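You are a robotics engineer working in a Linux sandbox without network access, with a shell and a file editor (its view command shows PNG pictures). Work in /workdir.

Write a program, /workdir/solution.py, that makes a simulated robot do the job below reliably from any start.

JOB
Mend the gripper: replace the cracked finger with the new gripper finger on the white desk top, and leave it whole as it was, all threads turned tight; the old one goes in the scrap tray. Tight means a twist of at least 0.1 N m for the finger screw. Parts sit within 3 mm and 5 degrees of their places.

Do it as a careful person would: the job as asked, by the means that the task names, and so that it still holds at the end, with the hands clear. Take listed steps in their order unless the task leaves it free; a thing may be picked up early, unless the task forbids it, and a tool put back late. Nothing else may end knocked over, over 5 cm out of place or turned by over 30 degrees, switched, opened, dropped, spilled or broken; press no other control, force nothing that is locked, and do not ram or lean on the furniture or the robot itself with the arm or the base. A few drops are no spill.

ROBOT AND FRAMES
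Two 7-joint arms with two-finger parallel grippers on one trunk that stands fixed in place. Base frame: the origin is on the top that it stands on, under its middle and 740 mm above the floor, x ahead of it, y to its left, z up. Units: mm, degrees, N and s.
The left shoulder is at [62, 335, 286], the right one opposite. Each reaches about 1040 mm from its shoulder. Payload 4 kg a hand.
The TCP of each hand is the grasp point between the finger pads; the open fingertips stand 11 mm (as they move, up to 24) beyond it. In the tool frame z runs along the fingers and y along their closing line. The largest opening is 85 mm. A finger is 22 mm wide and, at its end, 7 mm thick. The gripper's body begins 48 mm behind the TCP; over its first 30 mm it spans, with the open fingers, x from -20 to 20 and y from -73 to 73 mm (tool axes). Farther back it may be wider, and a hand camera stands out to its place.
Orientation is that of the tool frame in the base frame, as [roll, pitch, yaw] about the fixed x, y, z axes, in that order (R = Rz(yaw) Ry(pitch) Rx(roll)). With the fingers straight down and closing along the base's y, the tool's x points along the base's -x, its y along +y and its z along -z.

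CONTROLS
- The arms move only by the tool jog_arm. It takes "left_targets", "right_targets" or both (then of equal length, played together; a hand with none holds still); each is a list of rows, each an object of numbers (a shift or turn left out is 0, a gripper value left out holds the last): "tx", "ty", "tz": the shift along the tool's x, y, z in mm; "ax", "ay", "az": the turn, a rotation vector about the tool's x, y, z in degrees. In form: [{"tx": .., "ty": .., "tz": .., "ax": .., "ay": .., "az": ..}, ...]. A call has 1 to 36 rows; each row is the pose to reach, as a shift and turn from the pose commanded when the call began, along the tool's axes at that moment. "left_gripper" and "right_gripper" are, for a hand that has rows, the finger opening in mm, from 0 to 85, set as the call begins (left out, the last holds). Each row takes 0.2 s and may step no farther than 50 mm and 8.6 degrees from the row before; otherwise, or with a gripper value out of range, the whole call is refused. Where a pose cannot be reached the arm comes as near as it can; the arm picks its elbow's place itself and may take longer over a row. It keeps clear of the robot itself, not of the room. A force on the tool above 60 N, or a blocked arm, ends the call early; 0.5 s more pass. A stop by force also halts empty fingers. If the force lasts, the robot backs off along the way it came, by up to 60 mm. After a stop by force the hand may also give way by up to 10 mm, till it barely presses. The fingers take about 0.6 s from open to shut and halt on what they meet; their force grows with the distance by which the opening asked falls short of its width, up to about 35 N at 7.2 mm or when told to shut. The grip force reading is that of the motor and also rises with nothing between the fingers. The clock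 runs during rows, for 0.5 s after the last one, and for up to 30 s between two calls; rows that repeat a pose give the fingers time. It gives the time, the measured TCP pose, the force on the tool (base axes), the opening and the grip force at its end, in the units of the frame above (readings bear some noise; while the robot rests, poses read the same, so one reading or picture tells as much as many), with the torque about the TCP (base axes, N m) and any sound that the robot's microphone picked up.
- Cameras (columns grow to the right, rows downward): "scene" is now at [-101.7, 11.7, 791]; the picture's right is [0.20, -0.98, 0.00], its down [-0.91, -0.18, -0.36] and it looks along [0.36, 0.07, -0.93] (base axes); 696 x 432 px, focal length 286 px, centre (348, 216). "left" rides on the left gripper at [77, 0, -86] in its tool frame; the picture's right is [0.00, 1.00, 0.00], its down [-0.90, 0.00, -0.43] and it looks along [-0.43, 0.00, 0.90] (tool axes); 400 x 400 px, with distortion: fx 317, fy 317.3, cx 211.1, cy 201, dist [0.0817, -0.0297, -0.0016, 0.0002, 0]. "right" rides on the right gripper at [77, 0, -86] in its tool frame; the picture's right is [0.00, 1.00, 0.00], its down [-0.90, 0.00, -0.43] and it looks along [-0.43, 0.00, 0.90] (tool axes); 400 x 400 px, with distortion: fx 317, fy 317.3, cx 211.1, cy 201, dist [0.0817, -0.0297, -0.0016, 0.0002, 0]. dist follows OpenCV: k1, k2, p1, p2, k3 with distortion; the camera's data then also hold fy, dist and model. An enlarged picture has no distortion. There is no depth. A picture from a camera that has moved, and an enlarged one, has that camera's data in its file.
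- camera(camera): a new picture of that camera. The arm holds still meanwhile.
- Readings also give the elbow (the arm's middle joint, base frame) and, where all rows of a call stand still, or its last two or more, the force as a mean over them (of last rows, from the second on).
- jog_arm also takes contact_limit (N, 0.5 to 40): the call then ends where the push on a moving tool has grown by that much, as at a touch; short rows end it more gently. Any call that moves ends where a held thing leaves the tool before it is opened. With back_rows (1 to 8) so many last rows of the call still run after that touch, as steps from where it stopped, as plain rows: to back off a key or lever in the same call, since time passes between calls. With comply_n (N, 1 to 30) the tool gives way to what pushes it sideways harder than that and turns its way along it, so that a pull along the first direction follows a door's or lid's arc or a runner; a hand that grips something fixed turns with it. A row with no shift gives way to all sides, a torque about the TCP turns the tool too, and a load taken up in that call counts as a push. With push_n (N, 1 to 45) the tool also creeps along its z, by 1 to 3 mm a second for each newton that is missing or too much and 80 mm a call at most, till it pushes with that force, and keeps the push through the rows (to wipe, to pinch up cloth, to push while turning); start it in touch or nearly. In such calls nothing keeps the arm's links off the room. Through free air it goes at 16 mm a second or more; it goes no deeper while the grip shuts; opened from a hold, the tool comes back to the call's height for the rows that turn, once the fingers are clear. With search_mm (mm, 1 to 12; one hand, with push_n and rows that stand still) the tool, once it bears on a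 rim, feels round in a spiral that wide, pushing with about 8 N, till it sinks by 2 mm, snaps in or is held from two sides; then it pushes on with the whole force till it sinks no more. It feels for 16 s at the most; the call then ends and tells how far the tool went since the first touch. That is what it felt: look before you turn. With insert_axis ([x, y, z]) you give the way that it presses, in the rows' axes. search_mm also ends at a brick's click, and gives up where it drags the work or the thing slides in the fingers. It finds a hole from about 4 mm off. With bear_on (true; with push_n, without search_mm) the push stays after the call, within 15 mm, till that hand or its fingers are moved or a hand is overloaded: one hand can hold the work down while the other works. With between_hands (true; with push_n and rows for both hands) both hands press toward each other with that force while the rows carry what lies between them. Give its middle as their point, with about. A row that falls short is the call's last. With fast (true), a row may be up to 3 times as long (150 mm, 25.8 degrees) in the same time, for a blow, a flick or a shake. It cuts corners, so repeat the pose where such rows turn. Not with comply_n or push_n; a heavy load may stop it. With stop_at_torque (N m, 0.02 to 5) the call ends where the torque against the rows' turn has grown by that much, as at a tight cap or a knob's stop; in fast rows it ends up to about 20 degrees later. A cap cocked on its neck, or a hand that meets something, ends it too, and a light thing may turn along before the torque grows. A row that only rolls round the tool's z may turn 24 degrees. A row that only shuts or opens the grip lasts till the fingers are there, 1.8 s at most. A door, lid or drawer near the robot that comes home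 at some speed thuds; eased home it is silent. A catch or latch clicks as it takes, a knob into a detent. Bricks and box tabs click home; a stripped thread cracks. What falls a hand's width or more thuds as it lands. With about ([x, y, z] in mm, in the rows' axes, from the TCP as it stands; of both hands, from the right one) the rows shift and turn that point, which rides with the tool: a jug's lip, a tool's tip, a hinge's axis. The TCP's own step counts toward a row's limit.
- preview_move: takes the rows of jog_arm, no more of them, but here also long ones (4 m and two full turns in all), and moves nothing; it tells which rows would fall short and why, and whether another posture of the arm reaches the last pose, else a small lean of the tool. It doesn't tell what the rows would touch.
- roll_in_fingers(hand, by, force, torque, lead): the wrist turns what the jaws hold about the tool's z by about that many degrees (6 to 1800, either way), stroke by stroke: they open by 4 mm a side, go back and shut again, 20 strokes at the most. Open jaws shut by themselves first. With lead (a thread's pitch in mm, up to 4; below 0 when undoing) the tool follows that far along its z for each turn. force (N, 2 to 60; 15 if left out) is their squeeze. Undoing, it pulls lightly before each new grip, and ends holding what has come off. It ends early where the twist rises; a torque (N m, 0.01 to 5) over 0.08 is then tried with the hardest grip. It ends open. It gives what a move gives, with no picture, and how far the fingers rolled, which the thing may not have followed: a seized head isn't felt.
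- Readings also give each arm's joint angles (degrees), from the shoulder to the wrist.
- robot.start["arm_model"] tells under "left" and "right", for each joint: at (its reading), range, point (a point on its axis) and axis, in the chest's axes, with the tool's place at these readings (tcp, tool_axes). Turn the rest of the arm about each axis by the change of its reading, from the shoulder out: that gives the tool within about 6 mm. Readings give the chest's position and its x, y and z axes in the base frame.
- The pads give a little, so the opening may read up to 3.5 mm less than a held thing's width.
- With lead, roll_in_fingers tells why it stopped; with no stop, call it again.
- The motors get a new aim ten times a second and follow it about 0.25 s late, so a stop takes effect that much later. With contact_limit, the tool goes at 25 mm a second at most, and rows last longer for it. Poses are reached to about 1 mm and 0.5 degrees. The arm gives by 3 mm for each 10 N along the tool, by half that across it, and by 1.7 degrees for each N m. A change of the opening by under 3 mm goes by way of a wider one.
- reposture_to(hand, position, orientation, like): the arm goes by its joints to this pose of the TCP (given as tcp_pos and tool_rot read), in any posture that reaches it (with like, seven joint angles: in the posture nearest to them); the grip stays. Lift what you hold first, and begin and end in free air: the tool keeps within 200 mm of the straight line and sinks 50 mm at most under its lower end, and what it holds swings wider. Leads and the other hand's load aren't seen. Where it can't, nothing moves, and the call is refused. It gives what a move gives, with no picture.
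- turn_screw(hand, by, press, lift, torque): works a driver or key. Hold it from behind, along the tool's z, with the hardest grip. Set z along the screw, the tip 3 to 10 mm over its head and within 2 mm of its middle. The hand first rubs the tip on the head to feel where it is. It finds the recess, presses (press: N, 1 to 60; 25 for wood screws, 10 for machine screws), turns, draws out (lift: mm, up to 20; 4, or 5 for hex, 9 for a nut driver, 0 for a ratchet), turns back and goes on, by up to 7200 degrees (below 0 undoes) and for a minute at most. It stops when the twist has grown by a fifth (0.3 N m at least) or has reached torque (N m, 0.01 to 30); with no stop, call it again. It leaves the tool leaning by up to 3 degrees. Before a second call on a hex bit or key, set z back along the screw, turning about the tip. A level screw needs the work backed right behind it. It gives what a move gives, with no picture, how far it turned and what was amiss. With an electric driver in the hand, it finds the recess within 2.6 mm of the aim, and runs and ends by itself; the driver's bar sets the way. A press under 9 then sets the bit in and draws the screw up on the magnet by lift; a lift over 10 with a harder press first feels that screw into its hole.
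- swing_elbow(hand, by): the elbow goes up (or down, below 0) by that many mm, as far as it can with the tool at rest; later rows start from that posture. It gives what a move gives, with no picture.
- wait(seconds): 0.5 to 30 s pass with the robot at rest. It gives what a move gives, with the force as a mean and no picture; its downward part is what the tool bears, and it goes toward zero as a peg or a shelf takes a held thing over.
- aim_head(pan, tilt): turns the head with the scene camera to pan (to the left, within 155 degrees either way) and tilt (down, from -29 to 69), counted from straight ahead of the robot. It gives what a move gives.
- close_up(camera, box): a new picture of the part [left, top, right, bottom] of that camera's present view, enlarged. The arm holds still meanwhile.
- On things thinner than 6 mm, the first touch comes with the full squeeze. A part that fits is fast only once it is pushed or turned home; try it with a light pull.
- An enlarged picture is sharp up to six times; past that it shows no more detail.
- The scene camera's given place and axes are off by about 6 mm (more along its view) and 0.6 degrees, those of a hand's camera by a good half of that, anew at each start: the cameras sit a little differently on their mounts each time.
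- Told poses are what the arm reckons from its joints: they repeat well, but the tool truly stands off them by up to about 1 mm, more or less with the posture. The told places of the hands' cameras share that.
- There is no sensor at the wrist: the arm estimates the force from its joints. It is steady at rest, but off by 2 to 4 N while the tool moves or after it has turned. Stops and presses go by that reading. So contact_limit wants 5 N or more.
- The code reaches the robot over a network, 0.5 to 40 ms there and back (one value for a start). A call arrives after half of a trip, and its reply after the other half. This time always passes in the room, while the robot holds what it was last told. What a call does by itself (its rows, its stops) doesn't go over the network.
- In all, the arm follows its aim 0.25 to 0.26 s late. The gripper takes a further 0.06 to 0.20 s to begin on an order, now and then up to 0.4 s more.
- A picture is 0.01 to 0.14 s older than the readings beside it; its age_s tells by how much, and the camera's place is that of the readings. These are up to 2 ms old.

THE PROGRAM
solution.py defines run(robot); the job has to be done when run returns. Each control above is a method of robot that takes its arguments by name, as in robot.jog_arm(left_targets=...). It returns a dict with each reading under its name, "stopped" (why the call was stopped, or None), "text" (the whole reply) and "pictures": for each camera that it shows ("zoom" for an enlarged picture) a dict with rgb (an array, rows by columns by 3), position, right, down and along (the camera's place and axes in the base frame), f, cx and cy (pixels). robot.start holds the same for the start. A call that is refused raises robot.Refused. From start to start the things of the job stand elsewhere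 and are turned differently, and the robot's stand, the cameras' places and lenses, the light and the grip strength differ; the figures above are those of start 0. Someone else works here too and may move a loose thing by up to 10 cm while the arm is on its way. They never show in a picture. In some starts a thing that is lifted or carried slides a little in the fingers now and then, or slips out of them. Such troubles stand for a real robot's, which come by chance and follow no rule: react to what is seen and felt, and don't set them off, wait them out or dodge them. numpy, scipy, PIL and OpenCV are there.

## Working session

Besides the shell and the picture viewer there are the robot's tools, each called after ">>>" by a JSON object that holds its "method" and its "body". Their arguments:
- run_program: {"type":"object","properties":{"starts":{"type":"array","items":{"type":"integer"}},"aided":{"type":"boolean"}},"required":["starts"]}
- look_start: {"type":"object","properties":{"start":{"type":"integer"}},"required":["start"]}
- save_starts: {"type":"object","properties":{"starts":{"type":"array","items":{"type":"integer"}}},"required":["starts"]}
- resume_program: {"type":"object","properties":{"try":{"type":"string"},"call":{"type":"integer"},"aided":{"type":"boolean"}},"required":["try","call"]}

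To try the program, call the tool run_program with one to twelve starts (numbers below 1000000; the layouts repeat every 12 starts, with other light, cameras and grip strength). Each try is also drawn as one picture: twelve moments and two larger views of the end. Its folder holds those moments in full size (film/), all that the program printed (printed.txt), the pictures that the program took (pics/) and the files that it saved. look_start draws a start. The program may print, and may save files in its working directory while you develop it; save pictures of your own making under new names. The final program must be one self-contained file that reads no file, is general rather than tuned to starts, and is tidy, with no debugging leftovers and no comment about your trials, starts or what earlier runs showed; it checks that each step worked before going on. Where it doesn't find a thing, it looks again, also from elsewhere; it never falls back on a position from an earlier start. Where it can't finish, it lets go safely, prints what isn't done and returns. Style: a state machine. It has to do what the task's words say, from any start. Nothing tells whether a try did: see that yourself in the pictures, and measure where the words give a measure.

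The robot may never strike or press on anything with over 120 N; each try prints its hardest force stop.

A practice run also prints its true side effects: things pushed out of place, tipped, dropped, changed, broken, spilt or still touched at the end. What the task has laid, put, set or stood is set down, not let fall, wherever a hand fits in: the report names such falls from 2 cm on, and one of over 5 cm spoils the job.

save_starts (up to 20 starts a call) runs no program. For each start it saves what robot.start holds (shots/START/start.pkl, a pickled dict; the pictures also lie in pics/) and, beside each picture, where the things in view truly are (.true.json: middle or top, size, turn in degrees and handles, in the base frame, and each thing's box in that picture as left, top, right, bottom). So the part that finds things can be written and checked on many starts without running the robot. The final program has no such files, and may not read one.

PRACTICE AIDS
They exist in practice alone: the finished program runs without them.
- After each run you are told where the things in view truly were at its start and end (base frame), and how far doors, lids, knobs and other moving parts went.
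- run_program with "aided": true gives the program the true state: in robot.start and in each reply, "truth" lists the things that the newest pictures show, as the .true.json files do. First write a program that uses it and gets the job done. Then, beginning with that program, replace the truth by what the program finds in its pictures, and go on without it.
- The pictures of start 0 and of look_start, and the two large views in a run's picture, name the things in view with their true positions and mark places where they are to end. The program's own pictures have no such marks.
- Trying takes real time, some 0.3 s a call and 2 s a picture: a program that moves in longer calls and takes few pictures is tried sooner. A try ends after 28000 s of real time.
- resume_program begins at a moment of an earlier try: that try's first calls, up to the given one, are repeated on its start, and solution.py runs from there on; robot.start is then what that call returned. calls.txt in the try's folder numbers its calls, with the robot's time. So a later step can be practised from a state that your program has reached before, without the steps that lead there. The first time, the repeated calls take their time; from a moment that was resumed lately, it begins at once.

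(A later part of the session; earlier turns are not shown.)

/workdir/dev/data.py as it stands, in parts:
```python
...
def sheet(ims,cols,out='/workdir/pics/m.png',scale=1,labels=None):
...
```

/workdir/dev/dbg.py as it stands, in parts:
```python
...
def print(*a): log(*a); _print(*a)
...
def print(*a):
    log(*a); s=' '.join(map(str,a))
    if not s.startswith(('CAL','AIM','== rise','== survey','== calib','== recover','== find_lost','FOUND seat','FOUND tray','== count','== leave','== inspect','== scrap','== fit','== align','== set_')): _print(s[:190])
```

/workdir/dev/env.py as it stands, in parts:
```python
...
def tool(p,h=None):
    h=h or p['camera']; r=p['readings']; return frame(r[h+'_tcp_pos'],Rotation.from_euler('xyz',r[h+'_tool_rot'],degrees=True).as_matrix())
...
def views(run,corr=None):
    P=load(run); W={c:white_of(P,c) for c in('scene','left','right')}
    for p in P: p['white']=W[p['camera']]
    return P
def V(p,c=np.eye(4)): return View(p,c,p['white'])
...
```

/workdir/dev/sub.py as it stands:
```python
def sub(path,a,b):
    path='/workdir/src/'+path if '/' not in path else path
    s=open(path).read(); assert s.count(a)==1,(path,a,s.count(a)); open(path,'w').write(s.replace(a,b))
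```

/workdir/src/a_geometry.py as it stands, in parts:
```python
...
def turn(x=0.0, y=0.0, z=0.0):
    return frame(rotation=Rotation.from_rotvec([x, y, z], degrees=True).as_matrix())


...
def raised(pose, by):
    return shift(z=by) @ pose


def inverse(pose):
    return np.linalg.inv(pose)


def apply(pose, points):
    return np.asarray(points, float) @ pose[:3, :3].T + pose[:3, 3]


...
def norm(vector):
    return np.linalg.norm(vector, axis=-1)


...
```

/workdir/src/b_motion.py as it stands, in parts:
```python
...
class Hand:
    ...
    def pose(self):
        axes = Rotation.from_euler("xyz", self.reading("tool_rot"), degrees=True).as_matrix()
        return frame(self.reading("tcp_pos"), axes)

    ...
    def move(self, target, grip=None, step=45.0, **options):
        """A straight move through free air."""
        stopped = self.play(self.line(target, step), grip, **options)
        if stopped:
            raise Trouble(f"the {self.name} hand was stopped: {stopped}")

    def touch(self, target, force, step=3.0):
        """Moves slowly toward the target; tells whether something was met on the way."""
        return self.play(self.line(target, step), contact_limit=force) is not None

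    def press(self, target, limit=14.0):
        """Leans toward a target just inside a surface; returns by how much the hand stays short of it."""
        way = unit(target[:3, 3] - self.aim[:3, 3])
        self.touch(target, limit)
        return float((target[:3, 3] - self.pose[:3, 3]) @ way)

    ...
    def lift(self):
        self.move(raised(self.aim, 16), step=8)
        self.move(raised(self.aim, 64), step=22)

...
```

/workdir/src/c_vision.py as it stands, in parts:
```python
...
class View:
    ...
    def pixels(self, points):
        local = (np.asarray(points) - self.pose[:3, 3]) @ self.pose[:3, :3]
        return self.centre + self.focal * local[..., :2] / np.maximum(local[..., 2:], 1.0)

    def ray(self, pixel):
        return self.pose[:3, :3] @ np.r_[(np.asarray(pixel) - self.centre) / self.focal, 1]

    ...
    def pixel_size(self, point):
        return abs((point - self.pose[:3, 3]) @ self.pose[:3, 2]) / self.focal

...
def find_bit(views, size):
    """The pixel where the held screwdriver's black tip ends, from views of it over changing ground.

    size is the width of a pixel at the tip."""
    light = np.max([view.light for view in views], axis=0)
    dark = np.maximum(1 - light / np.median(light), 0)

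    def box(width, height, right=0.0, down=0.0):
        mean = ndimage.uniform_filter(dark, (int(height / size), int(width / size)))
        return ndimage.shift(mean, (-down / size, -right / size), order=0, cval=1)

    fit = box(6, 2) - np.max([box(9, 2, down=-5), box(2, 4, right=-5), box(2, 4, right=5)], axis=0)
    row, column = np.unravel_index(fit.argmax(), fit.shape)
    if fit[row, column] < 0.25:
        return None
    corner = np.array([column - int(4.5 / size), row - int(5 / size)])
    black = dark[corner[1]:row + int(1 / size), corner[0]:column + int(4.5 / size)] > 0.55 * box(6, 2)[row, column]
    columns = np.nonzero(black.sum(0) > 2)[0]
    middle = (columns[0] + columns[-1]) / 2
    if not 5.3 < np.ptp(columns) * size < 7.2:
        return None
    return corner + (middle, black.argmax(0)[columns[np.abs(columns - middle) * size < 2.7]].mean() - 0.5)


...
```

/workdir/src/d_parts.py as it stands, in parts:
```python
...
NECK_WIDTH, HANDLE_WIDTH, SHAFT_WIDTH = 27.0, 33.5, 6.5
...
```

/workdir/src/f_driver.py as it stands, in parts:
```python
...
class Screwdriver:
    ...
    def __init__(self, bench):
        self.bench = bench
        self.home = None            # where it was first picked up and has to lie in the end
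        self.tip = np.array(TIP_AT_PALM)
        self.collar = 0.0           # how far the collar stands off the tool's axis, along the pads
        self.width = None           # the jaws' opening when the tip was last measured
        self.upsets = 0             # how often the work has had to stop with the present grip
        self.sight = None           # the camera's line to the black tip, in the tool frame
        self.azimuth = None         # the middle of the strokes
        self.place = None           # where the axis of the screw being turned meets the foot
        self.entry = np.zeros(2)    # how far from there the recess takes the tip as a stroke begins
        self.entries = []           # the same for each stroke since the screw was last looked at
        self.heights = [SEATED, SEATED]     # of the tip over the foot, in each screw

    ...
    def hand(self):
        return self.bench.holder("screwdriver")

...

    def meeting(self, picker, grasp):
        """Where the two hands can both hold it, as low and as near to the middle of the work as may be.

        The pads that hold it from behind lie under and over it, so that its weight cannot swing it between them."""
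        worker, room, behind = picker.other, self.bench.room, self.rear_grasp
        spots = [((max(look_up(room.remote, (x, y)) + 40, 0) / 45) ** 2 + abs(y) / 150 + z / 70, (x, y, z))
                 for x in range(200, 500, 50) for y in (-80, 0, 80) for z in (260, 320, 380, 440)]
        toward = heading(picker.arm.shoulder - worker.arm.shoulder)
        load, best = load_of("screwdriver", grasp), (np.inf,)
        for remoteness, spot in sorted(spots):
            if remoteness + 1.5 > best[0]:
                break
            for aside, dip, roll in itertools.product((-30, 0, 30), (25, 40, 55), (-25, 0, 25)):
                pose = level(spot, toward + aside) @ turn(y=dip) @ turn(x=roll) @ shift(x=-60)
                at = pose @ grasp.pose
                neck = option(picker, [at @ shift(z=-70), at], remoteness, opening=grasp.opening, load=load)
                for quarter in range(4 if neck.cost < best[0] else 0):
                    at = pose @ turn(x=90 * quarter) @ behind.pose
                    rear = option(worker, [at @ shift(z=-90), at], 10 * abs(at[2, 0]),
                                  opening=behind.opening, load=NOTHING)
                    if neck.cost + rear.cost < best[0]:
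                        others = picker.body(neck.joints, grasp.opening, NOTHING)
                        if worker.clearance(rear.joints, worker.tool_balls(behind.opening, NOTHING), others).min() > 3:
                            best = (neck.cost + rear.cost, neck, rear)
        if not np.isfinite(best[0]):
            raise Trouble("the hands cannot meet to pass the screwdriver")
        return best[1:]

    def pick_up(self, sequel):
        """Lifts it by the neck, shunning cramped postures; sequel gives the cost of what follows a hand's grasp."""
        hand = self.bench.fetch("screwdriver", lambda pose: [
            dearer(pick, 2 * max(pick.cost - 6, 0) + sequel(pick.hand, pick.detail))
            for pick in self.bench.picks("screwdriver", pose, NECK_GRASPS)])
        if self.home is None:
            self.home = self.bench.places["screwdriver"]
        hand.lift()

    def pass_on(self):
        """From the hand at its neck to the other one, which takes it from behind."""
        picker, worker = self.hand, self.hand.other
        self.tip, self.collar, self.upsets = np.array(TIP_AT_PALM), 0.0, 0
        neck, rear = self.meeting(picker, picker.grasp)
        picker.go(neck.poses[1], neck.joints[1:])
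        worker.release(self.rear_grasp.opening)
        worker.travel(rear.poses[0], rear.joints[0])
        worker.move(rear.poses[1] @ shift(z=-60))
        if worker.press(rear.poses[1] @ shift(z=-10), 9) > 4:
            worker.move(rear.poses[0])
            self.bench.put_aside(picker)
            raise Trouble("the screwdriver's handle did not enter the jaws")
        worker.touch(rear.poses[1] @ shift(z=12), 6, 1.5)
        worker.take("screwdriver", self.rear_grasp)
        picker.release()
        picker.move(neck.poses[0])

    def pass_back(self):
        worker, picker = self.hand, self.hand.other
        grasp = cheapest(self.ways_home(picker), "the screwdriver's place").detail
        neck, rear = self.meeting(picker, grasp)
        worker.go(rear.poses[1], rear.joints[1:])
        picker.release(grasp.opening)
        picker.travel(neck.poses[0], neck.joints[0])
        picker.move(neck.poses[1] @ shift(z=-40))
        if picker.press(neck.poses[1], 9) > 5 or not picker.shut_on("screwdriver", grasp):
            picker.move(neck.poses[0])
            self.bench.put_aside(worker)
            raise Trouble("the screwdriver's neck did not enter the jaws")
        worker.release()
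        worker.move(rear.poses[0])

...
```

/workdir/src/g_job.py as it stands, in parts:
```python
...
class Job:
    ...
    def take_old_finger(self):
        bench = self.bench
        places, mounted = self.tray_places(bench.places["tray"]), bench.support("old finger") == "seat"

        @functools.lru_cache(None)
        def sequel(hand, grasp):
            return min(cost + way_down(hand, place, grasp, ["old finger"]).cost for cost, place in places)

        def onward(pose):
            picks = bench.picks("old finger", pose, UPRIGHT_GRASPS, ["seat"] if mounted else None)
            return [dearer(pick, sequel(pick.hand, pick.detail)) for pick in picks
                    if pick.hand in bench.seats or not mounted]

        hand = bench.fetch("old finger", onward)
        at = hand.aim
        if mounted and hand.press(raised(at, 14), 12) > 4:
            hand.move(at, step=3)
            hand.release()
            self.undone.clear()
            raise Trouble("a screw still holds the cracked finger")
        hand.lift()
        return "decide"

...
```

```bash
cd /workdir; cat src/a_geometry.py src/d_parts.py; cat dev/env.py dev/verdict.py dev/spy.py
```

```text
"""Mends a gripper: replaces its cracked finger with a new one and turns the screws tight.

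One hand holds the screwdriver from behind and undoes both screws of the cracked finger. That finger goes to the
scrap tray with the loose screws still in it, the new one is put on its seat, and the screws are carried back one
by one and tightened until a torque stop ends the turn. Last, the screwdriver is laid back where it was found.

The file is built up in this order: geometry, the arms, the pictures, the parts, the bench, the screwdriver, and
the state machine that does the job.
"""

import contextlib
import functools
import itertools
from collections import Counter, namedtuple

import cv2
import numpy as np
from scipy import ndimage
from scipy.optimize import least_squares, minimize
from scipy.sparse.csgraph import dijkstra
from scipy.spatial.transform import Rotation


class Trouble(Exception):
    """A step did not work; the state machine decides what follows."""


class Refusal(Trouble):
    """The robot refused a call, and nothing moved."""


class FellShort(Trouble):
    """A hand has come only near to its aim."""


class Blocked(Trouble):
    """An arm has found no way to its aim and stands in free air."""


class Missing(Trouble):
    """A thing has been looked for everywhere in vain."""


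class Slip(Trouble):
    """The held thing has left the fingers."""

    def __init__(self, thing, where):
        super().__init__(f"the {thing} has slipped out of the fingers")
        self.thing, self.where = thing, where


class HandNeeded(Exception):
    """The hand that holds the screwdriver is needed for something else."""


# ---------------------------------------------------------------- geometry
# Poses are 4x4 matrices in the base frame; lengths in mm, angles in degrees.

def frame(position=(0, 0, 0), rotation=None):
    pose = np.eye(4)
    pose[:3, 3] = position
    if rotation is not None:
        pose[:3, :3] = rotation
    return pose


def shift(x=0.0, y=0.0, z=0.0):
    return frame((x, y, z))


def turn(x=0.0, y=0.0, z=0.0):
    return frame(rotation=Rotation.from_rotvec([x, y, z], degrees=True).as_matrix())


def level(position, yaw):
    """An upright frame whose x axis points to the azimuth yaw."""
    return frame(position) @ turn(z=yaw)


def downward(position, azimuth):
    """A tool pose with the fingers straight down and the camera toward azimuth."""
    return level(position, azimuth) @ turn(x=180)


def raised(pose, by):
    return shift(z=by) @ pose


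def inverse(pose):
    return np.linalg.inv(pose)


def apply(pose, points):
    return np.asarray(points, float) @ pose[:3, :3].T + pose[:3, 3]


def difference(start, end):
    """Shift and rotation vector from start to end, in the axes of start."""
    step = inverse(start) @ end
    return step[:3, 3], Rotation.from_matrix(step[:3, :3]).as_rotvec(degrees=True)


def between(start, end, share):
    offset, spin = difference(start, end)
    return start @ frame(offset * share) @ turn(*spin * share)


def norm(vector):
    return np.linalg.norm(vector, axis=-1)


def unit(vector):
    return vector / np.maximum(norm(vector), 1e-9)[..., None]


def heading(vector):
    return float(np.degrees(np.arctan2(vector[1], vector[0])))


def wrap(angle):
    return (angle + 180) % 360 - 180


def distance(first, second):
    """How far two poses stand apart, a degree counting as a millimetre."""
    offset, spin = difference(first, second)
    return norm(offset) + norm(spin)


def balls_along(start, end, count, radius):
    """Rows of (x, y, z, radius) that stand for a rod."""
    return np.c_[np.linspace(start, end, count), np.full(count, radius)]


def rings(radii, step):
    """Level offsets all round the origin, at each of these distances and every so many degrees."""
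    return np.array([turn(z=angle)[:3, 0] * radius for radius in radii for angle in range(0, 360, step)])


def moved_balls(pose, balls):
    return np.c_[apply(pose, balls[:, :3]), balls[:, 3]]


def gap_to_boxes(points, boxes):
    """How far each point stands from the nearest of the (pose, half sizes)."""
    return np.min([norm(np.maximum(np.abs(apply(inverse(pose), points)) - half, 0)) for pose, half in boxes], axis=0)


# ---------------------------------------------------------------- the loose parts and how they are held

class Grasp:
    """The tool's pose in a part's frame, the part's width between the pads, and a cost."""

    def __init__(self, pose, width, penalty=0.0):
        self.pose, self.width, self.penalty = pose, width, penalty
        self.opening = 7 + 1.45 * width         # with which the hand comes and goes

    def fits(self, place):
        """Whether it comes from above and keeps the fingertips off the ground."""
        at = place @ self.pose
        return at[2, 2] < -0.45 and apply(at, [(-11, 0, FINGERTIP), (11, 0, FINGERTIP)])[:, 2].min() > 0.5


def either_way(at, back, width, penalty=0.0):
    """Two grasps that come down the z axis of a frame, with the camera on one side and on the other."""
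    return [Grasp(at @ downward((0, 0, back), azimuth), width, penalty + azimuth / 300) for azimuth in (0, 180)]


def joined(lists):
    return list(itertools.chain.from_iterable(lists))


def driver_grasps(along, width, penalty=0.0):
    """Across the screwdriver, so far from its rear end."""
    back = FINGERTIP - min(width, 9)
    return joined(either_way(shift(x=along) @ turn(x=roll) @ turn(y=pitch - DRIVER_DIP),
                             back + abs(roll) / 7 + abs(pitch) / 14, width,
                             penalty + (pitch / 20) ** 2 + (roll / 12) ** 2)
                  for pitch in (0, -12, 12, -24, 24, -34, 34) for roll in (0, -14, 14, -28, 28))


def head_pinches(lean):
    """By the head of a lying screw, the hand leaning toward the head, with the lower corner of the fingertips."""
    inward = 11.0 if abs(lean) < 25 else 3.4
    depth = (4.7 - inward * np.sin(np.radians(abs(lean)))) / np.cos(np.radians(lean))
    at = shift(z=2) @ turn(y=SCREW_TILT - lean) @ shift(x=np.sign(lean) * (11 - inward))
    return either_way(at, FINGERTIP - depth, HEAD_WIDTH, abs(lean) / 30)


# A finger: by the sides of its upright; a fallen one also by its corner, by its foot or by the faces of its upright.
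UPRIGHT_GRASPS = joined(either_way(shift(-25, 0, 60) @ turn(y=lean), 15, 22.5, (lean / 28) ** 2)
                        for lean in (0, 15, -15, 30, -30, 45, 60))
FALLEN_GRASPS = joined(
    [either_way(shift(-19, 0, 11) @ turn(y=45), FINGERTIP, 24, 1), either_way(shift(18, 0, 4) @ turn(y=90), 14, 24, 2)]
    + [either_way(shift(-24, 0, 8) @ turn(y=lean), 14, 24, 1) for lean in (-160, -132, -104)]
    + [either_way(shift(-24.5, 0, 44) @ turn(z=90) @ turn(y=lean), FINGERTIP - 2, 12, 2)
       for lean in (-90, -55, -35, -15, 15, 35, 55, 90)])

# A screw: standing in a finger, clear of the upright; lying, so that its shank sticks out; and in any way at all.
STANDING = SHANK - FOOT         # a loose screw's head stands so high over the foot
SCREW_PLACES = [frame(hole + (0, 0, STANDING)) for hole in HOLES]
STANDING_PINCHES = (either_way(shift(3, 0, -3), FINGERTIP, HEAD_WIDTH)
                    + either_way(shift(1, 0, -0.9) @ turn(y=12), FINGERTIP, HEAD_WIDTH, 2.4))
CORNER_PINCHES = head_pinches(55)
LOOSE_PINCHES = joined([head_pinches(lean) for lean in (0, -35, 35, 55)] + [
    either_way(shift(z=2) @ turn(y=180), FINGERTIP - 1.3, HEAD_WIDTH)] + [
    either_way(shift(0, aside, -4.5) @ turn(y=SCREW_TILT) @ turn(z=90), FINGERTIP - 3, 17, 4) for aside in (0, -7, 7)])

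# The screwdriver: by its neck, so that the other hand can take it; a fallen one also by its grip or its shaft.
NECK_WIDTH, HANDLE_WIDTH, SHAFT_WIDTH = 27.0, 33.5, 6.5
NECK_GRASPS = [grasp for grasp in driver_grasps(NECK, NECK_WIDTH) if grasp.pose[0, 2] - 0.1 * grasp.pose[0, 0] < 0.45]
DRIVER_GRASPS = joined([driver_grasps(NECK, NECK_WIDTH),
                        driver_grasps(22, HANDLE_WIDTH), driver_grasps(52, HANDLE_WIDTH),
                        driver_grasps(130, SHAFT_WIDTH, 6), driver_grasps(170, SHAFT_WIDTH, 9)])

# The first of a part's rests is how it is wanted; from tipped it sinks into a rest from which it can be righted.
Part = namedtuple("Part", "rests tipped grasps balls")
FINGER_PART = Part(FINGER_RESTS, resting(FINGER, turn(x=42) @ FINGER_RESTS[-1]), UPRIGHT_GRASPS + FALLEN_GRASPS,
                   np.vstack([balls_along((-22, 0, 4), (22, 0, 4), 3, 14),
                              balls_along((-22, 0, 28), (-25, 0, 58), 2, 15)]))
SCREW_PART = Part(SCREW_RESTS, shift(z=12) @ turn(y=130), LOOSE_PINCHES, balls_along((0, 0, 0), (0, 0, -8), 2, 6))
DRIVER_PART = Part([shift(z=13) @ turn(y=DRIVER_DIP) @ shift(x=-NECK)], None, DRIVER_GRASPS,
                   np.vstack([balls_along((14, 0, 0), (96, 0, 0), 5, 17), balls_along((120, 0, 0), (200, 0, 0), 5, 5)]))
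PARTS = {"new finger": FINGER_PART, "old finger": FINGER_PART, "screw": SCREW_PART, "screwdriver": DRIVER_PART}

# What the arms keep off: (middle, half sizes) in each thing's frame. The seat stands for the whole gripper.
FINGER_BOXES = [((0, 0, 4), (32, 12, 4)), ((-23, 0, 39), (9, 12, 31))]
BOXES = {"seat": [((-49, 0, -69), (98, 60, 5)), ((-49, 0, -41), (88, 27, 30)), ((-49, 0, -2), (86, 17, 10)),
                  ((-24, 0, 36), (9, 13, 34)), ((-74, 0, 36), (9, 13, 34))],
         "tray": [((68, 0, 14), (2, 55, 14)), ((-68, 0, 14), (2, 55, 14)),
                  ((0, 53, 14), (70, 2, 14)), ((0, -53, 14), (70, 2, 14))],
         "screwdriver": [((109, 0, 0), (95, 16, 16))], "screw": [((0, 0, -4), (5, 5, 9))],
         "new finger": FINGER_BOXES, "old finger": FINGER_BOXES}


def load_of(thing, grasp):
    """The balls of a held part, in the tool frame."""
    return moved_balls(inverse(grasp.pose), PARTS[thing].balls)


def middle_of(thing, pose):
    return apply(pose, PARTS[thing].balls[:, :3].mean(0)) if thing in PARTS else pose[:3, 3]
import sys; sys.path.insert(0,'/workdir/dev')
import glob as _g
for _f in sorted(_g.glob('/workdir/src/*.py')): exec(compile(open(_f).read(),_f,'exec'))
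from data import *
np.set_printoptions(precision=2,suppress=True,linewidth=190)
def tool(p,h=None):
    h=h or p['camera']; r=p['readings']; return frame(r[h+'_tcp_pos'],Rotation.from_euler('xyz',r[h+'_tool_rot'],degrees=True).as_matrix())
def white_of(P,cam):
    W=[]
    for p in P:
        if p['camera']==cam and p['f']<400:
            rgb=p['rgb'].reshape(-1,3).astype(np.float32)+4; b=rgb[rgb[:,1]>=np.percentile(rgb[:,1],70)]; W.append(np.median(b/b[:,1:2],axis=0))
    return np.median(W,axis=0) if W else np.float32([1.05,1,0.9])
def views(run,corr=None):
    P=load(run); W={c:white_of(P,c) for c in('scene','left','right')}
    for p in P: p['white']=W[p['camera']]
    return P
def V(p,c=np.eye(4)): return View(p,c,p['white'])
def snapshot(path):
    import io
    class R:
        start=pickle.load(open('/workdir/shots/1/start.pkl','rb'))
    class U(pickle.Unpickler):
        def persistent_load(s,k): return R if k=='robot' else globals()[k]
    return U(open(_g.glob('/workdir/runs/'+path)[0],'rb')).load()
# per run: troubles, last strokes of the check pass
import sys,glob,re
for r in sorted(glob.glob('/workdir/runs/'+sys.argv[1]+'*')):
    try: L=open(r+'/log.txt').read().split('\n')
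    except FileNotFoundError: L=open(r+'/printed.txt').read().split('\n')
    tr=[l for l in L if re.match(r'[a-z_]+: |Not done|The gripper|EXC|Traceback',l)]
    st=[l for l in L if l.startswith('STROKE')][-4:]
    print(r.split('/')[-1],'|',' ; '.join(t[:70] for t in tr),'|',[(re.search(r'h ([\d.]+)',s)[1],re.search(r'stop (\w)',s)[1],re.search(r'swing (-?\d+)',s)[1],s.split('torque')[1].split(']')[0].split()[-1]) for s in st])

# ---- logs of inner results (development only)
def _spy(cls,name,show):
    f=getattr(cls,name)
    def g(self,*a,**k):
        r=f(self,*a,**k)
        try: show(self,r,*a,**k)
        except Exception as e: log('spy',name,repr(e))
        return r
    setattr(cls,name,g)
def _pp(p): return '%s yaw %.1f tilt %.0f'%(p[:3,3].round(1),heading(p[:3,0]),np.degrees(np.arccos(np.clip(p[2,2],-1,1))))
_spy(Bench,'candidates',lambda s,r,thing,view: log('CAND',thing,[(round(float(a),2),_pp(b)) for a,b in r[:3]]))
_spy(Bench,'calibrate',lambda s,r,h: print('CAL',h.name,_pp(s.seats[h]) if h in s.seats else None,np.r_[difference(np.eye(4),s.eyes[h].correction)]))
_spy(Screwdriver,'measure',lambda s,r: print('TIP',s.tip.round(2),'collar %.2f'%s.collar,'op',s.hand.opening,'azimuth %.0f'%s.azimuth,'ok',r,'pads',apply(s.bit,(0,0,-s.tip[2])).round(1)))
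_spy(Screwdriver,'aim_at',lambda s,r,i: print('AIM',i,apply(inverse(s.bench.seats[s.hand]),s.place)-HOLES[i]))
_spy(Screwdriver,'stroke',lambda s,r,i,*a,**k: log('STROKE h %.2f'%s.heights[i],'stop',r,'swing %.0f'%wrap(heading(s.hand.pose[:3,0])-s.azimuth),'torque',s.hand.reading('wrist_torque'),'tip',s.tip,'place',apply(inverse(s.bench.seats[s.hand]),s.place)-HOLES[i],'room %.0f'%s.hand.elbow_room(s.hand.joints)))
_spy(Screwdriver,'set_in',lambda s,r,*a: log('IN',s.tip_offset(s.hand.pose),'aim',s.tip_offset(s.hand.aim)))
_spy(Screwdriver,'meeting',lambda s,r,*a: log('MEET',r[0].cost,r[1].cost,r[0].poses[1][:3,3],r[1].poses[1][:3,2]))
_spy(Hand,'press',lambda s,r,*a: log('PRESS short %.2f'%r))
_fc=find_circles
def find_circles(view,pose,middles,*a):
    r=_fc(view,pose,middles,*a); log('CIRC',(apply(inverse(pose),r[0])-middles)[:,:2].round(2).tolist(),r[1]); return r
def _gi(g):
    for n in 'UPRIGHT_GRASPS FALLEN_GRASPS STANDING_PINCHES CORNER_PINCHES LOOSE_PINCHES DRIVER_GRASPS'.split():
        for i,x in enumerate(globals()[n]):
            if np.allclose(x.pose,g.pose): return '%s[%d]'%(n,i)
_spy(Bench,'fetch',lambda s,h,t,o: print('GOT',t,h.name,_gi(h.grasp),'op',h.opening,'at',_pp(s.places[t]),'stopover',h.stopover is not None and _pp(h.stopover)))
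_fd=fit_driver
def fit_driver(views):
    r=_fd(views); print('FIT %.2f'%r[0],r[1][:3,3],r[1][:3,0]); return r
_react=Job.react
def _react2(self,t):
    if not isinstance(t,Trouble): print('EXC',''.join(traceback.format_exception(t))[-150:]); log(''.join(traceback.format_exception(t)))
    return _react(self,t)
Job.react=_react2
```

```bash
cd /workdir; cat dev/sub.py dev/data.py dev/snap.py; ls runs | tail -20; ls runs/056_start87 | head -30; grep -n "TIP\|: " runs/056_start93/log.txt | grep -v "^.*CAND" | head -40 | cut -c1-200
```

```text
def sub(path,a,b):
    path='/workdir/src/'+path if '/' not in path else path
    s=open(path).read(); assert s.count(a)==1,(path,a,s.count(a)); open(path,'w').write(s.replace(a,b))
import pickle,glob,cv2,numpy as np
LAYOUTS=[((110,69,90),(174,-121,86),(191,181,179),(248,50,54),(44,-176,39)),
((190,-69,-90),(44,112,-66),(209,-229,-33),(91,-64,-70),(213,232,-92)),
((190,-269,-90),(116,-109,-176),(189,-438,-2),(82,-191,-54),(246,14,-85)),
((190,-269,-90),(309,-158,-145),(110,-446,-23),(76,-143,-81),(211,25,62)),
((190,-169,-90),(113,12,-32),(261,-330,-7),(13,-127,-108),(238,148,-106)),
((190,-69,-90),(79,186,-1),(239,-158,26),(69,-147,-59),(242,201,-80)),
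((190,-169,-90),(126,57,-124),(226,-271,-25),(19,-166,-121),(253,94,113)),
((140,-119,-90),(83,78,-1),(91,-221,4),(12,-115,-110),(208,186,-101)),
((410,169,90),(530,-202,33),(408,358,-173),(564,54,64),(370,-132,91)),
((190,-69,-90),(98,194,15),(210,-186,-13),(91,98,-104),(243,173,-105)),
((110,69,90),(193,-88,64),(233,220,-148),(266,-21,93),(41,-184,-178)),
((110,69,90),(222,-95,-131),(226,225,161),(244,67,103),(53,-170,95))]   # cracked, new, driver, holder, tray
def load(run):
    out=[]
    with open(f'/workdir/runs/{run}/rec.pkl','rb') as f:
        while True:
            try: p=pickle.load(f)
            except EOFError: break
            p['rgb']=np.ascontiguousarray(cv2.imdecode(np.frombuffer(p.pop('png'),np.uint8),1)[...,::-1]); p['run']=run; p['layout']=int(run.split('start')[1])%12; out.append(p)
    return out
def runs(pat='03[56]_*'): return sorted((r.split('/')[-2] for r in glob.glob(f'/workdir/runs/{pat}/rec.pkl')),key=lambda r:(int(r.split('start')[1])%12,r))
def sheet(ims,cols,out='/workdir/pics/m.png',scale=1,labels=None):
    ims=[np.ascontiguousarray(i) if i.ndim==3 else np.dstack([i]*3) for i in ims]
    if scale!=1: ims=[cv2.resize(i,None,fx=scale,fy=scale,interpolation=cv2.INTER_AREA if scale<1 else cv2.INTER_CUBIC) for i in ims]
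    h=max(i.shape[0] for i in ims); w=max(i.shape[1] for i in ims); W=np.zeros((h*((len(ims)+cols-1)//cols),w*cols,3),np.uint8)
    for k,i in enumerate(ims):
        i=i.copy()
        if labels: cv2.putText(i,str(labels[k]),(2,12),0,.4,(0,255,255))
        W[k//cols*h:k//cols*h+i.shape[0],k%cols*w:k%cols*w+i.shape[1]]=i
    cv2.imwrite(out,W[...,::-1])

# ---- snapshots for resume_program (development only)
import pickle,io,base64,zlib,traceback,time as _time
class _P(pickle.Pickler):
    def persistent_id(s,o):
        if o is s.robot: return 'robot'
        if isinstance(o,type) and globals().get(o.__name__) is o and o.__module__==Hand.__module__: return o.__name__
class _U(pickle.Unpickler):
    def persistent_load(s,k): return s.robot if k=='robot' else globals()[k]
def _snap(job):
    L=job.bench.link; L.readings.pop('pictures',None); f=io.BytesIO(); p=_P(f); p.robot=L.robot; p.dump(job)
    open('snap_%04d_%s.pkl'%(getattr(L,'n',0),job.state),'wb').write(f.getvalue())
def _wrap(name):
    f=getattr(Job,name)
    def g(self):
        L=self.bench.link
        if self.state==name:
            print('== %s call %d t %.0f cpu %.0f'%(name,getattr(L,'n',0),L.readings['time_s'],_time.process_time())); L.tag=name; _snap(self)
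            if name in STOP_AT: return 'done'
        return f(self)
    setattr(Job,name,g)
STOP_AT=(); RESUME=None; PATCH=None
for _n,_f in list(vars(Job).items()):
    if callable(_f) and getattr(_f,'__code__',None) and _f.__code__.co_argcount==1 and _n not in('run','decide','finished','steps','next_step','efforts') and not _n.startswith('_'): _wrap(_n)
def run(robot):
    if RESUME:
        u=_U(io.BytesIO(zlib.decompress(base64.b64decode(RESUME)))); u.robot=robot; job=u.load(); job.bench.link.readings.update(robot.start); upgrade(job)
    else: job=Job(robot)
    if PATCH: PATCH(job)
    try: job.run()
    except Exception: print(traceback.format_exc()[-900:])
    print('end call',job.bench.link.n,'t',job.bench.link.readings['time_s'])
def upgrade(job):
    b=job.bench; r=b.room
    if hasattr(job,'filled'): return
    if not hasattr(r,'remote'):
        r.remote=np.full(GROUND.shape[:2],1e4); r.bare=np.zeros(GROUND.shape[:2])
        keep={k:v for k,v in r.things.items() if k!='old finger' or ground_under(b.places[k])!=74}; r.things={k:v for k,v in keep.items() if k in('seat','tray')}; r.things['g']=r.ground[:3]; r.claim(r.things); r.things=keep
        for t in keep: r.claim([t],15)
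        for p in np.array(b.bare,float): r.bare=np.maximum(r.bare,48-norm(GROUND-p))
        b.bare=r.bare
    b.lost=set(job.lost); job.filled=set(job.moved); job.left=set(BOTH); job.done.add('count_screws'); job.stages=set()
    d=job.driver
    for h in b.hands:
        h.stopover=None; h.grasp=None; h.__dict__.pop('load',None)
        if h.held=='screwdriver': h.grasp=d.rear_grasp if d.neck_grasp is None else Grasp(d.neck_grasp,27)
        elif h.held: h.grasp=Grasp(job.grasp,22.5)
054_start80
055_start75
055_start78
055_start79
055_start80
055_start81
055_start82
056_start84
056_start85
056_start86
056_start87
056_start88
056_start89
056_start90
056_start91
056_start92
056_start93
056_start94
056_start95
057_start93
calls.txt
film
film.png
log.txt
pics
printed.txt
rec.pkl
snap_0000_rise.pkl
snap_0004_survey.pkl
snap_0014_calibrate.pkl
snap_0014_give_up.pkl
snap_0014_recover.pkl
solution.py
94:  58 jog_a t 123.2 l [197.9, 4.0, 265.9] [-144.9, 0.2, -149.9] F [-0.3, 1.0, -1.8] op 55.2 0.1 q [90, -12, 13, 136, 31, 24, 49]  STOP stopped in row 13 (left hand): the force on the tool changed by
109:  72 jog_a t 141.9 l [196.5, -78.3, 238.7] [-179.9, -0.2, -90.4] F [0.2, -0.9, 0.3] op 28.8 42.8 q [69, 20, -3, 95, 1, 65, 18]  STOP stopped in row 10 (left hand): the force on the tool changed by
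113:TIP [ -1.05   0.75 156.7 ] collar -0.40 op 28.8 azimuth -90 ok True pads [-0.1  0.   0. ]
187:  119 jog_a t 246.4 l [190.0, -89.3, 242.9] [-179.8, -0.4, -86.6] F [-1.2, 0.0, 1.9] op 28.8 43.1 q [75, 21, 3, 93, -1, 66, 15]  STOP stopped in row 7 (left hand): the torque grew by the amount as
343:  213 jog_a t 472.2 l [189.7, -67.6, 244.0] [-179.7, -0.7, -46.0] F [-1.8, 1.3, -0.5] op 28.8 42.9 q [92, 19, 26, 98, -8, 65, -17]  STOP stopped in row 12 (left hand): the torque grew by the amoun
366:  229 jog_a t 501.2 r [190.9, -45.3, 154.0] [-179.9, 0.3, 90.0] F [0.2, -1.8, 0.4] op 22.0 42.4 q [63, 14, -2, 123, 1, 43, 24]  STOP stopped in row 5 (right hand): the force on the tool changed by
370:take_old_finger: a screw still holds the cracked finger
387:  246 jog_a t 524.1 l [196.7, -78.1, 238.6] [-180.0, -0.9, -90.3] F [-0.1, -0.2, 1.5] op 28.8 42.8 q [70, 20, -2, 96, 0, 64, 19]  STOP stopped in row 10 (left hand): the force on the tool changed 
391:TIP [ -2.44   0.43 156.48] collar -0.87 op 28.8 azimuth -90 ok True pads [-0.2  0.   0. ]
400:  254 jog_a t 531.7 l [189.2, -90.1, 243.8] [-179.8, -0.7, -119.7] F [-0.4, -0.3, -1.8] op 29.3 43.2 q [66, 21, -8, 93, 3, 66, 44]  STOP stopped in row 4 (left hand): the torque grew by the amount
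405:  257 jog_a t 535.6 l [189.5, -89.2, 243.6] [-179.9, -1.1, -112.8] F [-1.3, -0.5, -0.8] op 29.3 42.5 q [66, 21, -9, 93, 3, 65, 38]  STOP stopped in row 5 (left hand): the torque grew by the amount
410:  260 jog_a t 539.9 l [189.8, -89.4, 243.5] [-179.8, -1.0, -105.6] F [-1.2, -0.4, -1.5] op 29.3 42.6 q [66, 21, -9, 93, 3, 65, 30]  STOP stopped in row 6 (left hand): the torque grew by the amount
415:  263 jog_a t 544.6 l [188.9, -90.0, 243.3] [-179.8, -0.9, -98.5] F [1.4, -0.9, 0.7] op 30.4 42.4 q [66, 21, -9, 93, 3, 65, 23]  STOP stopped in row 7 (left hand): the torque grew by the amount as
420:  266 jog_a t 549.3 l [189.1, -90.0, 243.3] [-179.8, -1.1, -94.6] F [-0.3, 0.9, 0.8] op 31.9 42.8 q [66, 21, -10, 93, 4, 65, 18]  STOP stopped in row 7 (left hand): the torque grew by the amount a
425:  269 jog_a t 554.4 l [188.8, -90.2, 243.3] [-179.8, -1.1, -88.3] F [-1.6, 0.9, 0.9] op 34.3 41.5 q [65, 21, -10, 93, 4, 65, 12]  STOP stopped in row 8 (left hand): the torque grew by the amount a
442:TIP [ -2.44   0.43 156.48] collar -3.06 op 34.1 azimuth -90 ok False pads [-3.3  0.   0. ]
464:  300 jog_a t 600.8 l [197.5, 4.6, 267.6] [-144.9, -0.1, -150.1] F [1.4, -0.7, -0.5] op 56.1 0.0 q [91, -12, 14, 136, 30, 24, 50]  STOP stopped in row 12 (left hand): the force on the tool changed
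484:TIP [  0.   0. 156.] collar -0.39 op 34.1 azimuth -90 ok False pads [-0.6  0.   0. ]
506:  334 jog_a t 656.7 l [197.7, 4.6, 267.7] [-145.0, -0.1, -149.8] F [0.9, -1.5, -1.1] op 56.1 0.1 q [90, -12, 13, 136, 30, 25, 50]  STOP stopped in row 12 (left hand): the force on the tool changed
526:TIP [  0.   0. 156.] collar -0.28 op 34.1 azimuth -90 ok False pads [-0.4  0.   0. ]
548:  368 jog_a t 712.6 l [197.1, 4.6, 268.7] [-145.0, -0.1, -149.9] F [-0.2, -2.0, 3.8] op 56.1 0.1 q [90, -12, 13, 136, 30, 25, 49]  STOP stopped in row 10 (left hand): the force on the tool changed
568:TIP [  0.   0. 156.] collar -0.20 op 33.7 azimuth -90 ok False pads [-0.3  0.   0. ]
590:  402 jog_a t 770.7 l [198.3, 3.4, 266.7] [-145.1, 0.0, -150.0] F [0.7, 0.1, -0.6] op 55.7 0.0 q [90, -12, 14, 136, 30, 24, 50]  STOP stopped in row 13 (left hand): the force on the tool changed b
610:TIP [  0.   0. 156.] collar -0.21 op 33.7 azimuth -90 ok False pads [-0.3  0.   0. ]
632:  436 jog_a t 828.3 l [197.9, 3.6, 267.6] [-145.3, -0.1, -149.8] F [-0.6, 0.3, -0.8] op 55.7 0.1 q [90, -12, 14, 135, 30, 25, 50]  STOP stopped in row 12 (left hand): the force on the tool changed
652:TIP [  0.   0. 156.] collar -0.08 op 33.7 azimuth -90 ok False pads [-0.1  0.   0. ]
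674:  470 jog_a t 885.2 l [197.1, 4.1, 268.1] [-144.9, -0.1, -149.8] F [0.1, 2.0, -0.2] op 55.7 0.1 q [90, -12, 13, 136, 30, 25, 49]  STOP stopped in row 11 (left hand): the force on the tool changed 
694:TIP [  0.   0. 156.] collar -0.09 op 33.7 azimuth -90 ok False pads [-0.1  0.   0. ]
716:  504 jog_a t 945.8 l [198.3, 4.5, 266.9] [-145.2, -0.2, -150.1] F [0.2, 0.2, 0.1] op 55.7 0.0 q [90, -12, 14, 136, 29, 24, 51]  STOP stopped in row 12 (left hand): the force on the tool changed b
736:TIP [  0.   0. 156.] collar -1.07 op 33.7 azimuth -90 ok False pads [-1.6  0.   0. ]
758:  538 jog_a t 1003.4 l [197.8, 4.0, 267.5] [-145.0, -0.1, -149.9] F [-1.0, 0.8, -1.3] op 55.7 0.0 q [91, -12, 14, 136, 30, 25, 50]  STOP stopped in row 12 (left hand): the force on the tool change
780:  555 jog_a t 1037.2 r [203.1, -184.9, 28.5] [180.0, 24.4, -14.1] F [0.5, 0.5, -1.6] op 27.5 42.8 q [33, 37, 14, 137, -41, 35, 4]  STOP stopped in row 10 (right hand): the force on the tool change
790:Not done: undo the screws; put the cracked finger in the scrap tray; fit the new finger; align the new finger; put both screws in the new finger; tighten both screws; check that both screws are ti
```

```bash
cd /workdir; cp -r src dev/src_056; cat > /tmp/fix1.py <<'E'
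import sys; sys.path.insert(0,'/workdir/dev')
from sub import sub
sub('g_job.py','''        if mounted and hand.press(raised(at, 14), 12) > 4:
            hand.move(at, step=3)
''','''        if mounted and all(hand.press(raised(at, 14), 12) > 4 for _ in range(3)):     # a loose screw may catch at first
            hand.touch(at, 6)
''')
sub('c_vision.py','if not 5.3 < np.ptp(columns) * size < 7.2:','if not 4.2 < np.ptp(columns) * size < 7.2:')
sub('f_driver.py','''        self.upsets = 0             # how often''','''        self.roll = 0               # by how much the next grip from behind is turned, to get off a ridge
        self.upsets = 0             # how often''')
sub('f_driver.py','def meeting(self, picker, grasp):','def meeting(self, picker, grasp, askew=0):')
sub('f_driver.py','at = pose @ turn(x=90 * quarter) @ behind.pose','at = pose @ turn(x=90 * quarter + askew) @ behind.pose')
sub('f_driver.py','neck, rear = self.meeting(picker, picker.grasp)','neck, rear = self.meeting(picker, picker.grasp, self.roll)')
sub('f_driver.py','''        hand.lift()

    def pass_on''','''        self.roll = 0
        hand.lift()

    def pass_on''')
sub('f_driver.py','''        neck, rear = self.meeting(picker, grasp)
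''','''        self.roll = 45 if worker.opening > HANDLE_WIDTH else 0
        neck, rear = self.meeting(picker, grasp)
''')
E
python3 /tmp/fix1.py
cat > /tmp/t1.py <<'E'
exec(open('/workdir/dev/env.py').read())
for run in ('056_start93','056_start95','056_start89'):
    P=views(run)
    seq=[];ims=[];labs=[]
    # consecutive tip views: zoom pictures whose centre is the tip
    for p in P:
        if p['camera']=='scene': continue
        T=tool(p); v=V(p); tip=apply(T,(0,0,156)); px=v.pixels(tip); h,w=v.light.shape
        sz=v.pixel_size(tip)
        if abs(sz*w-56)<6 and norm(px-(w/2,h/2))*sz<16 and p['readings'][p['camera']+'_opening']>25 and p['readings'][p['camera']+'_opening']<39:
            if seq and p['n']-seq[-1][0]>3: seq=[]
            seq.append((p['n'],v))
            r=find_bit([x for _,x in seq],sz)
            if r is not None:
                o=apply(inverse(T),v.pose[:3,3]); ray=v.ray(r)@T[:3,:3]; b=o+ray*(155.2-o[2])/ray[2]
            print(run,p['n'],len(seq),'op',p['readings'][p['camera']+'_opening'],None if r is None else (r.round(1),b.round(2)))
            if len(seq)==2:
                im=p['rgb'].copy()
                if r is not None: cv2.drawMarker(im,tuple(int(round(x)) for x in r),(255,0,0),0,14)
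                ims.append(im); labs.append(f"{run[-2:]} {p['n']} op{p['readings'][p['camera']+'_opening']}")
    sheet(ims[:12],6,out=f'/workdir/pics/m{run[-2:]}.png',scale=0.7,labels=labs)
E
python3 /tmp/t1.py | awk 'NR<=200' | cut -c1-120 | awk '$3<=3' | head -90
```

```text
056_start93 66 1 op 28.8 (array([209.5, 201. ]), array([ -2.03,   3.79, 155.2 ]))
056_start93 68 2 op 28.8 (array([209. , 200.9]), array([ -2.04,   3.63, 155.2 ]))
056_start93 77 1 op 28.8 None
056_start93 150 1 op 28.8 (array([256. , 369.8]), array([-17.27,  10.8 , 155.2 ]))
056_start93 240 1 op 28.8 (array([200.5, 206. ]), array([ -3.28,   3.78, 155.2 ]))
056_start93 242 2 op 28.8 (array([201. , 205.8]), array([ -3.46,   3.31, 155.2 ]))
056_start93 251 1 op 28.8 (array([209.5, 260.5]), array([ -3.5 ,   3.31, 155.2 ]))
056_start93 273 1 op 34.3 (array([192.5, 207.2]), array([ -5.28,   1.78, 155.2 ]))
056_start93 275 2 op 34.3 (array([192.5, 206.9]), array([ -5.29,   2.4 , 155.2 ]))
056_start93 277 3 op 34.1 (array([192.5, 207. ]), array([ -5.32,   2.23, 155.2 ]))
056_start93 307 1 op 34.1 (array([191. , 204.5]), array([ -2.74,   1.64, 155.2 ]))
056_start93 309 2 op 34.1 (array([191. , 204.3]), array([ -2.98,   1.29, 155.2 ]))
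056_start93 311 3 op 34.1 (array([191. , 204.3]), array([ -2.74,   1.27, 155.2 ]))
056_start93 341 1 op 34.1 (array([191.5, 206.5]), array([ -3.03,   1.08, 155.2 ]))
056_start93 343 2 op 34.1 (array([192. , 206.7]), array([ -3.04,   1.75, 155.2 ]))
056_start93 345 3 op 34.1 (array([191.5, 206.3]), array([ -2.62,   1.67, 155.2 ]))
056_start93 375 1 op 33.7 (array([193. , 213.5]), array([ -3.83,   1.49, 155.2 ]))
056_start93 377 2 op 33.7 (array([194. , 214.2]), array([ -4.38,   1.95, 155.2 ]))
056_start93 379 3 op 33.7 (array([193.5, 213.8]), array([ -4.1 ,   1.83, 155.2 ]))
056_start93 409 1 op 34.1 (array([193. , 211.1]), array([ -3.48,   1.98, 155.2 ]))
056_start93 411 2 op 34.1 (array([193. , 211.9]), array([ -3.39,   1.61, 155.2 ]))
056_start93 413 3 op 33.7 (array([192.5, 211.6]), array([ -3.39,   1.56, 155.2 ]))
056_start93 443 1 op 33.7 (array([187.5, 210.5]), array([ -3.59,   0.98, 155.2 ]))
056_start93 445 2 op 33.7 (array([188.5, 211.2]), array([ -3.58,   1.3 , 155.2 ]))
056_start93 447 3 op 33.7 (array([188. , 210.8]), array([ -3.47,   1.21, 155.2 ]))
056_start93 477 1 op 33.7 (array([186. , 208.3]), array([ -3.1 ,   0.73, 155.2 ]))
056_start93 479 2 op 33.7 (array([186.5, 208.5]), array([ -3.22,   0.71, 155.2 ]))
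056_start93 481 3 op 33.7 (array([186.5, 208.6]), array([ -3.24,   0.8 , 155.2 ]))
056_start93 511 1 op 33.7 (array([186. , 213.8]), array([ -4.11,   0.75, 155.2 ]))
056_start93 513 2 op 33.7 (array([186.5, 214.9]), array([ -4.15,   0.96, 155.2 ]))
056_start93 515 3 op 33.7 (array([186.5, 215. ]), array([ -4.11,   1.01, 155.2 ]))
056_start95 64 1 op 28.9 (array([207.5, 183.4]), array([  5.62,   1.82, 155.2 ]))
056_start95 66 2 op 28.9 (array([207.5, 183.2]), array([  5.28,   1.23, 155.2 ]))
056_start95 75 1 op 28.9 None
056_start95 139 1 op 28.9 None
056_start95 273 1 op 37.4 (array([192.5, 177.6]), array([  6.29,  -0.42, 155.2 ]))
056_start95 275 2 op 35.9 None
056_start95 277 3 op 35.9 None
056_start95 310 1 op 37.4 (array([209. , 168.8]), array([  7.34,   1.81, 155.2 ]))
056_start95 312 2 op 37.4 (array([209. , 168.7]), array([  7.39,   1.97, 155.2 ]))
056_start95 314 3 op 34.4 None
056_start95 347 1 op 35.1 (array([176.5, 174.3]), array([  6.94,  -2.57, 155.2 ]))
056_start95 349 2 op 35.1 (array([176.5, 174.1]), array([  6.68,  -2.61, 155.2 ]))
056_start95 351 3 op 35.1 (array([176.5, 174.2]), array([  6.85,  -2.53, 155.2 ]))
056_start95 384 1 op 37.7 (array([176.5, 185.2]), array([  5.26,  -2.31, 155.2 ]))
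056_start95 386 2 op 37.7 (array([176.5, 185.1]), array([  5.4 ,  -2.72, 155.2 ]))
056_start95 388 3 op 37.7 (array([176.5, 185.1]), array([  4.98,  -2.27, 155.2 ]))
056_start95 421 1 op 37.7 (array([180.5, 176. ]), array([  6.72,  -2.11, 155.2 ]))
056_start95 423 2 op 37.7 (array([180.5, 175.8]), array([  6.69,  -1.86, 155.2 ]))
056_start95 425 3 op 37.7 (array([180.5, 175.9]), array([  6.7 ,  -2.15, 155.2 ]))
056_start95 458 1 op 32.9 (array([200. , 172.9]), array([  6.96,   0.78, 155.2 ]))
056_start95 460 2 op 32.9 (array([200. , 172.9]), array([  7.22,   0.55, 155.2 ]))
056_start95 462 3 op 32.9 (array([200. , 172.9]), array([  7.05,   0.76, 155.2 ]))
056_start95 506 1 op 29.2 (array([185. , 216.1]), array([  0.85,  -1.57, 155.2 ]))
056_start95 508 2 op 29.2 (array([184.5, 216.1]), array([  0.7 ,  -1.35, 155.2 ]))
056_start95 517 1 op 29.2 None
056_start89 66 1 op 28.8 (array([197.5, 188. ]), array([  0.95,  -4.29, 155.2 ]))
056_start89 68 2 op 28.8 (array([197. , 187.8]), array([  1.31,  -4.27, 155.2 ]))
056_start89 77 1 op 28.8 None
056_start89 153 1 op 29.2 None
056_start89 249 1 op 29.2 (array([208., 202.]), array([  0.1 ,  -3.56, 155.2 ]))
056_start89 251 2 op 29.2 (array([208. , 201.8]), array([  0.34,  -3.29, 155.2 ]))
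056_start89 260 1 op 29.2 None
056_start89 282 1 op 33.2 (array([185.5, 153.6]), array([  6.24,  -5.51, 155.2 ]))
056_start89 284 2 op 33.2 (array([186. , 153.7]), array([  6.48,  -5.2 , 155.2 ]))
056_start89 286 3 op 33.2 (array([186.5, 154.2]), array([  6.55,  -5.  , 155.2 ]))
056_start89 319 1 op 32.8 (array([197. , 224.2]), array([ -3.99,  -4.37, 155.2 ]))
056_start89 321 2 op 32.8 (array([197., 224.]), array([ -3.82,  -4.21, 155.2 ]))
056_start89 323 3 op 32.8 (array([197. , 224.2]), array([ -3.5 ,  -4.34, 155.2 ]))
056_start89 356 1 op 32.8 (array([192.5, 161.8]), array([  4.93,  -5.2 , 155.2 ]))
056_start89 358 2 op 32.4 (array([192.5, 161.6]), array([  5.3 ,  -4.49, 155.2 ]))
056_start89 367 1 op 32.4 (array([251. , 357.7]), array([ -6.78,   1.67, 155.2 ]))
056_start89 492 1 op 31.6 (array([205.5, 192.4]), array([  5.55,  -3.79, 155.2 ]))
056_start89 494 2 op 31.6 (array([205.5, 192.1]), array([  5.47,  -3.71, 155.2 ]))
056_start89 503 1 op 31.6 (array([200. , 262.7]), array([  5.83,  -3.78, 155.2 ]))
056_start89 534 1 op 31.6 (array([204.5, 267.1]), array([  5.45,  -3.4 , 155.2 ]))
056_start89 599 1 op 29.2 (array([204. , 202.5]), array([  4.29,  -3.41, 155.2 ]))
056_start89 601 2 op 29.2 (array([204. , 202.3]), array([  4.06,  -3.32, 155.2 ]))
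056_start89 610 1 op 29.2 (array([195.5,   8. ]), array([ 36.55,  -2.87, 155.2 ]))
056_start89 647 1 op 28.8 (array([200.5, 197.5]), array([  3.94,  -3.03, 155.2 ]))
056_start89 649 2 op 28.8 (array([201. , 197.4]), array([  3.43,  -3.05, 155.2 ]))
056_start89 658 1 op 28.8 (array([201.5, 261.3]), array([  3.49,  -3.48, 155.2 ]))
056_start89 668 1 op 28.8 None
```

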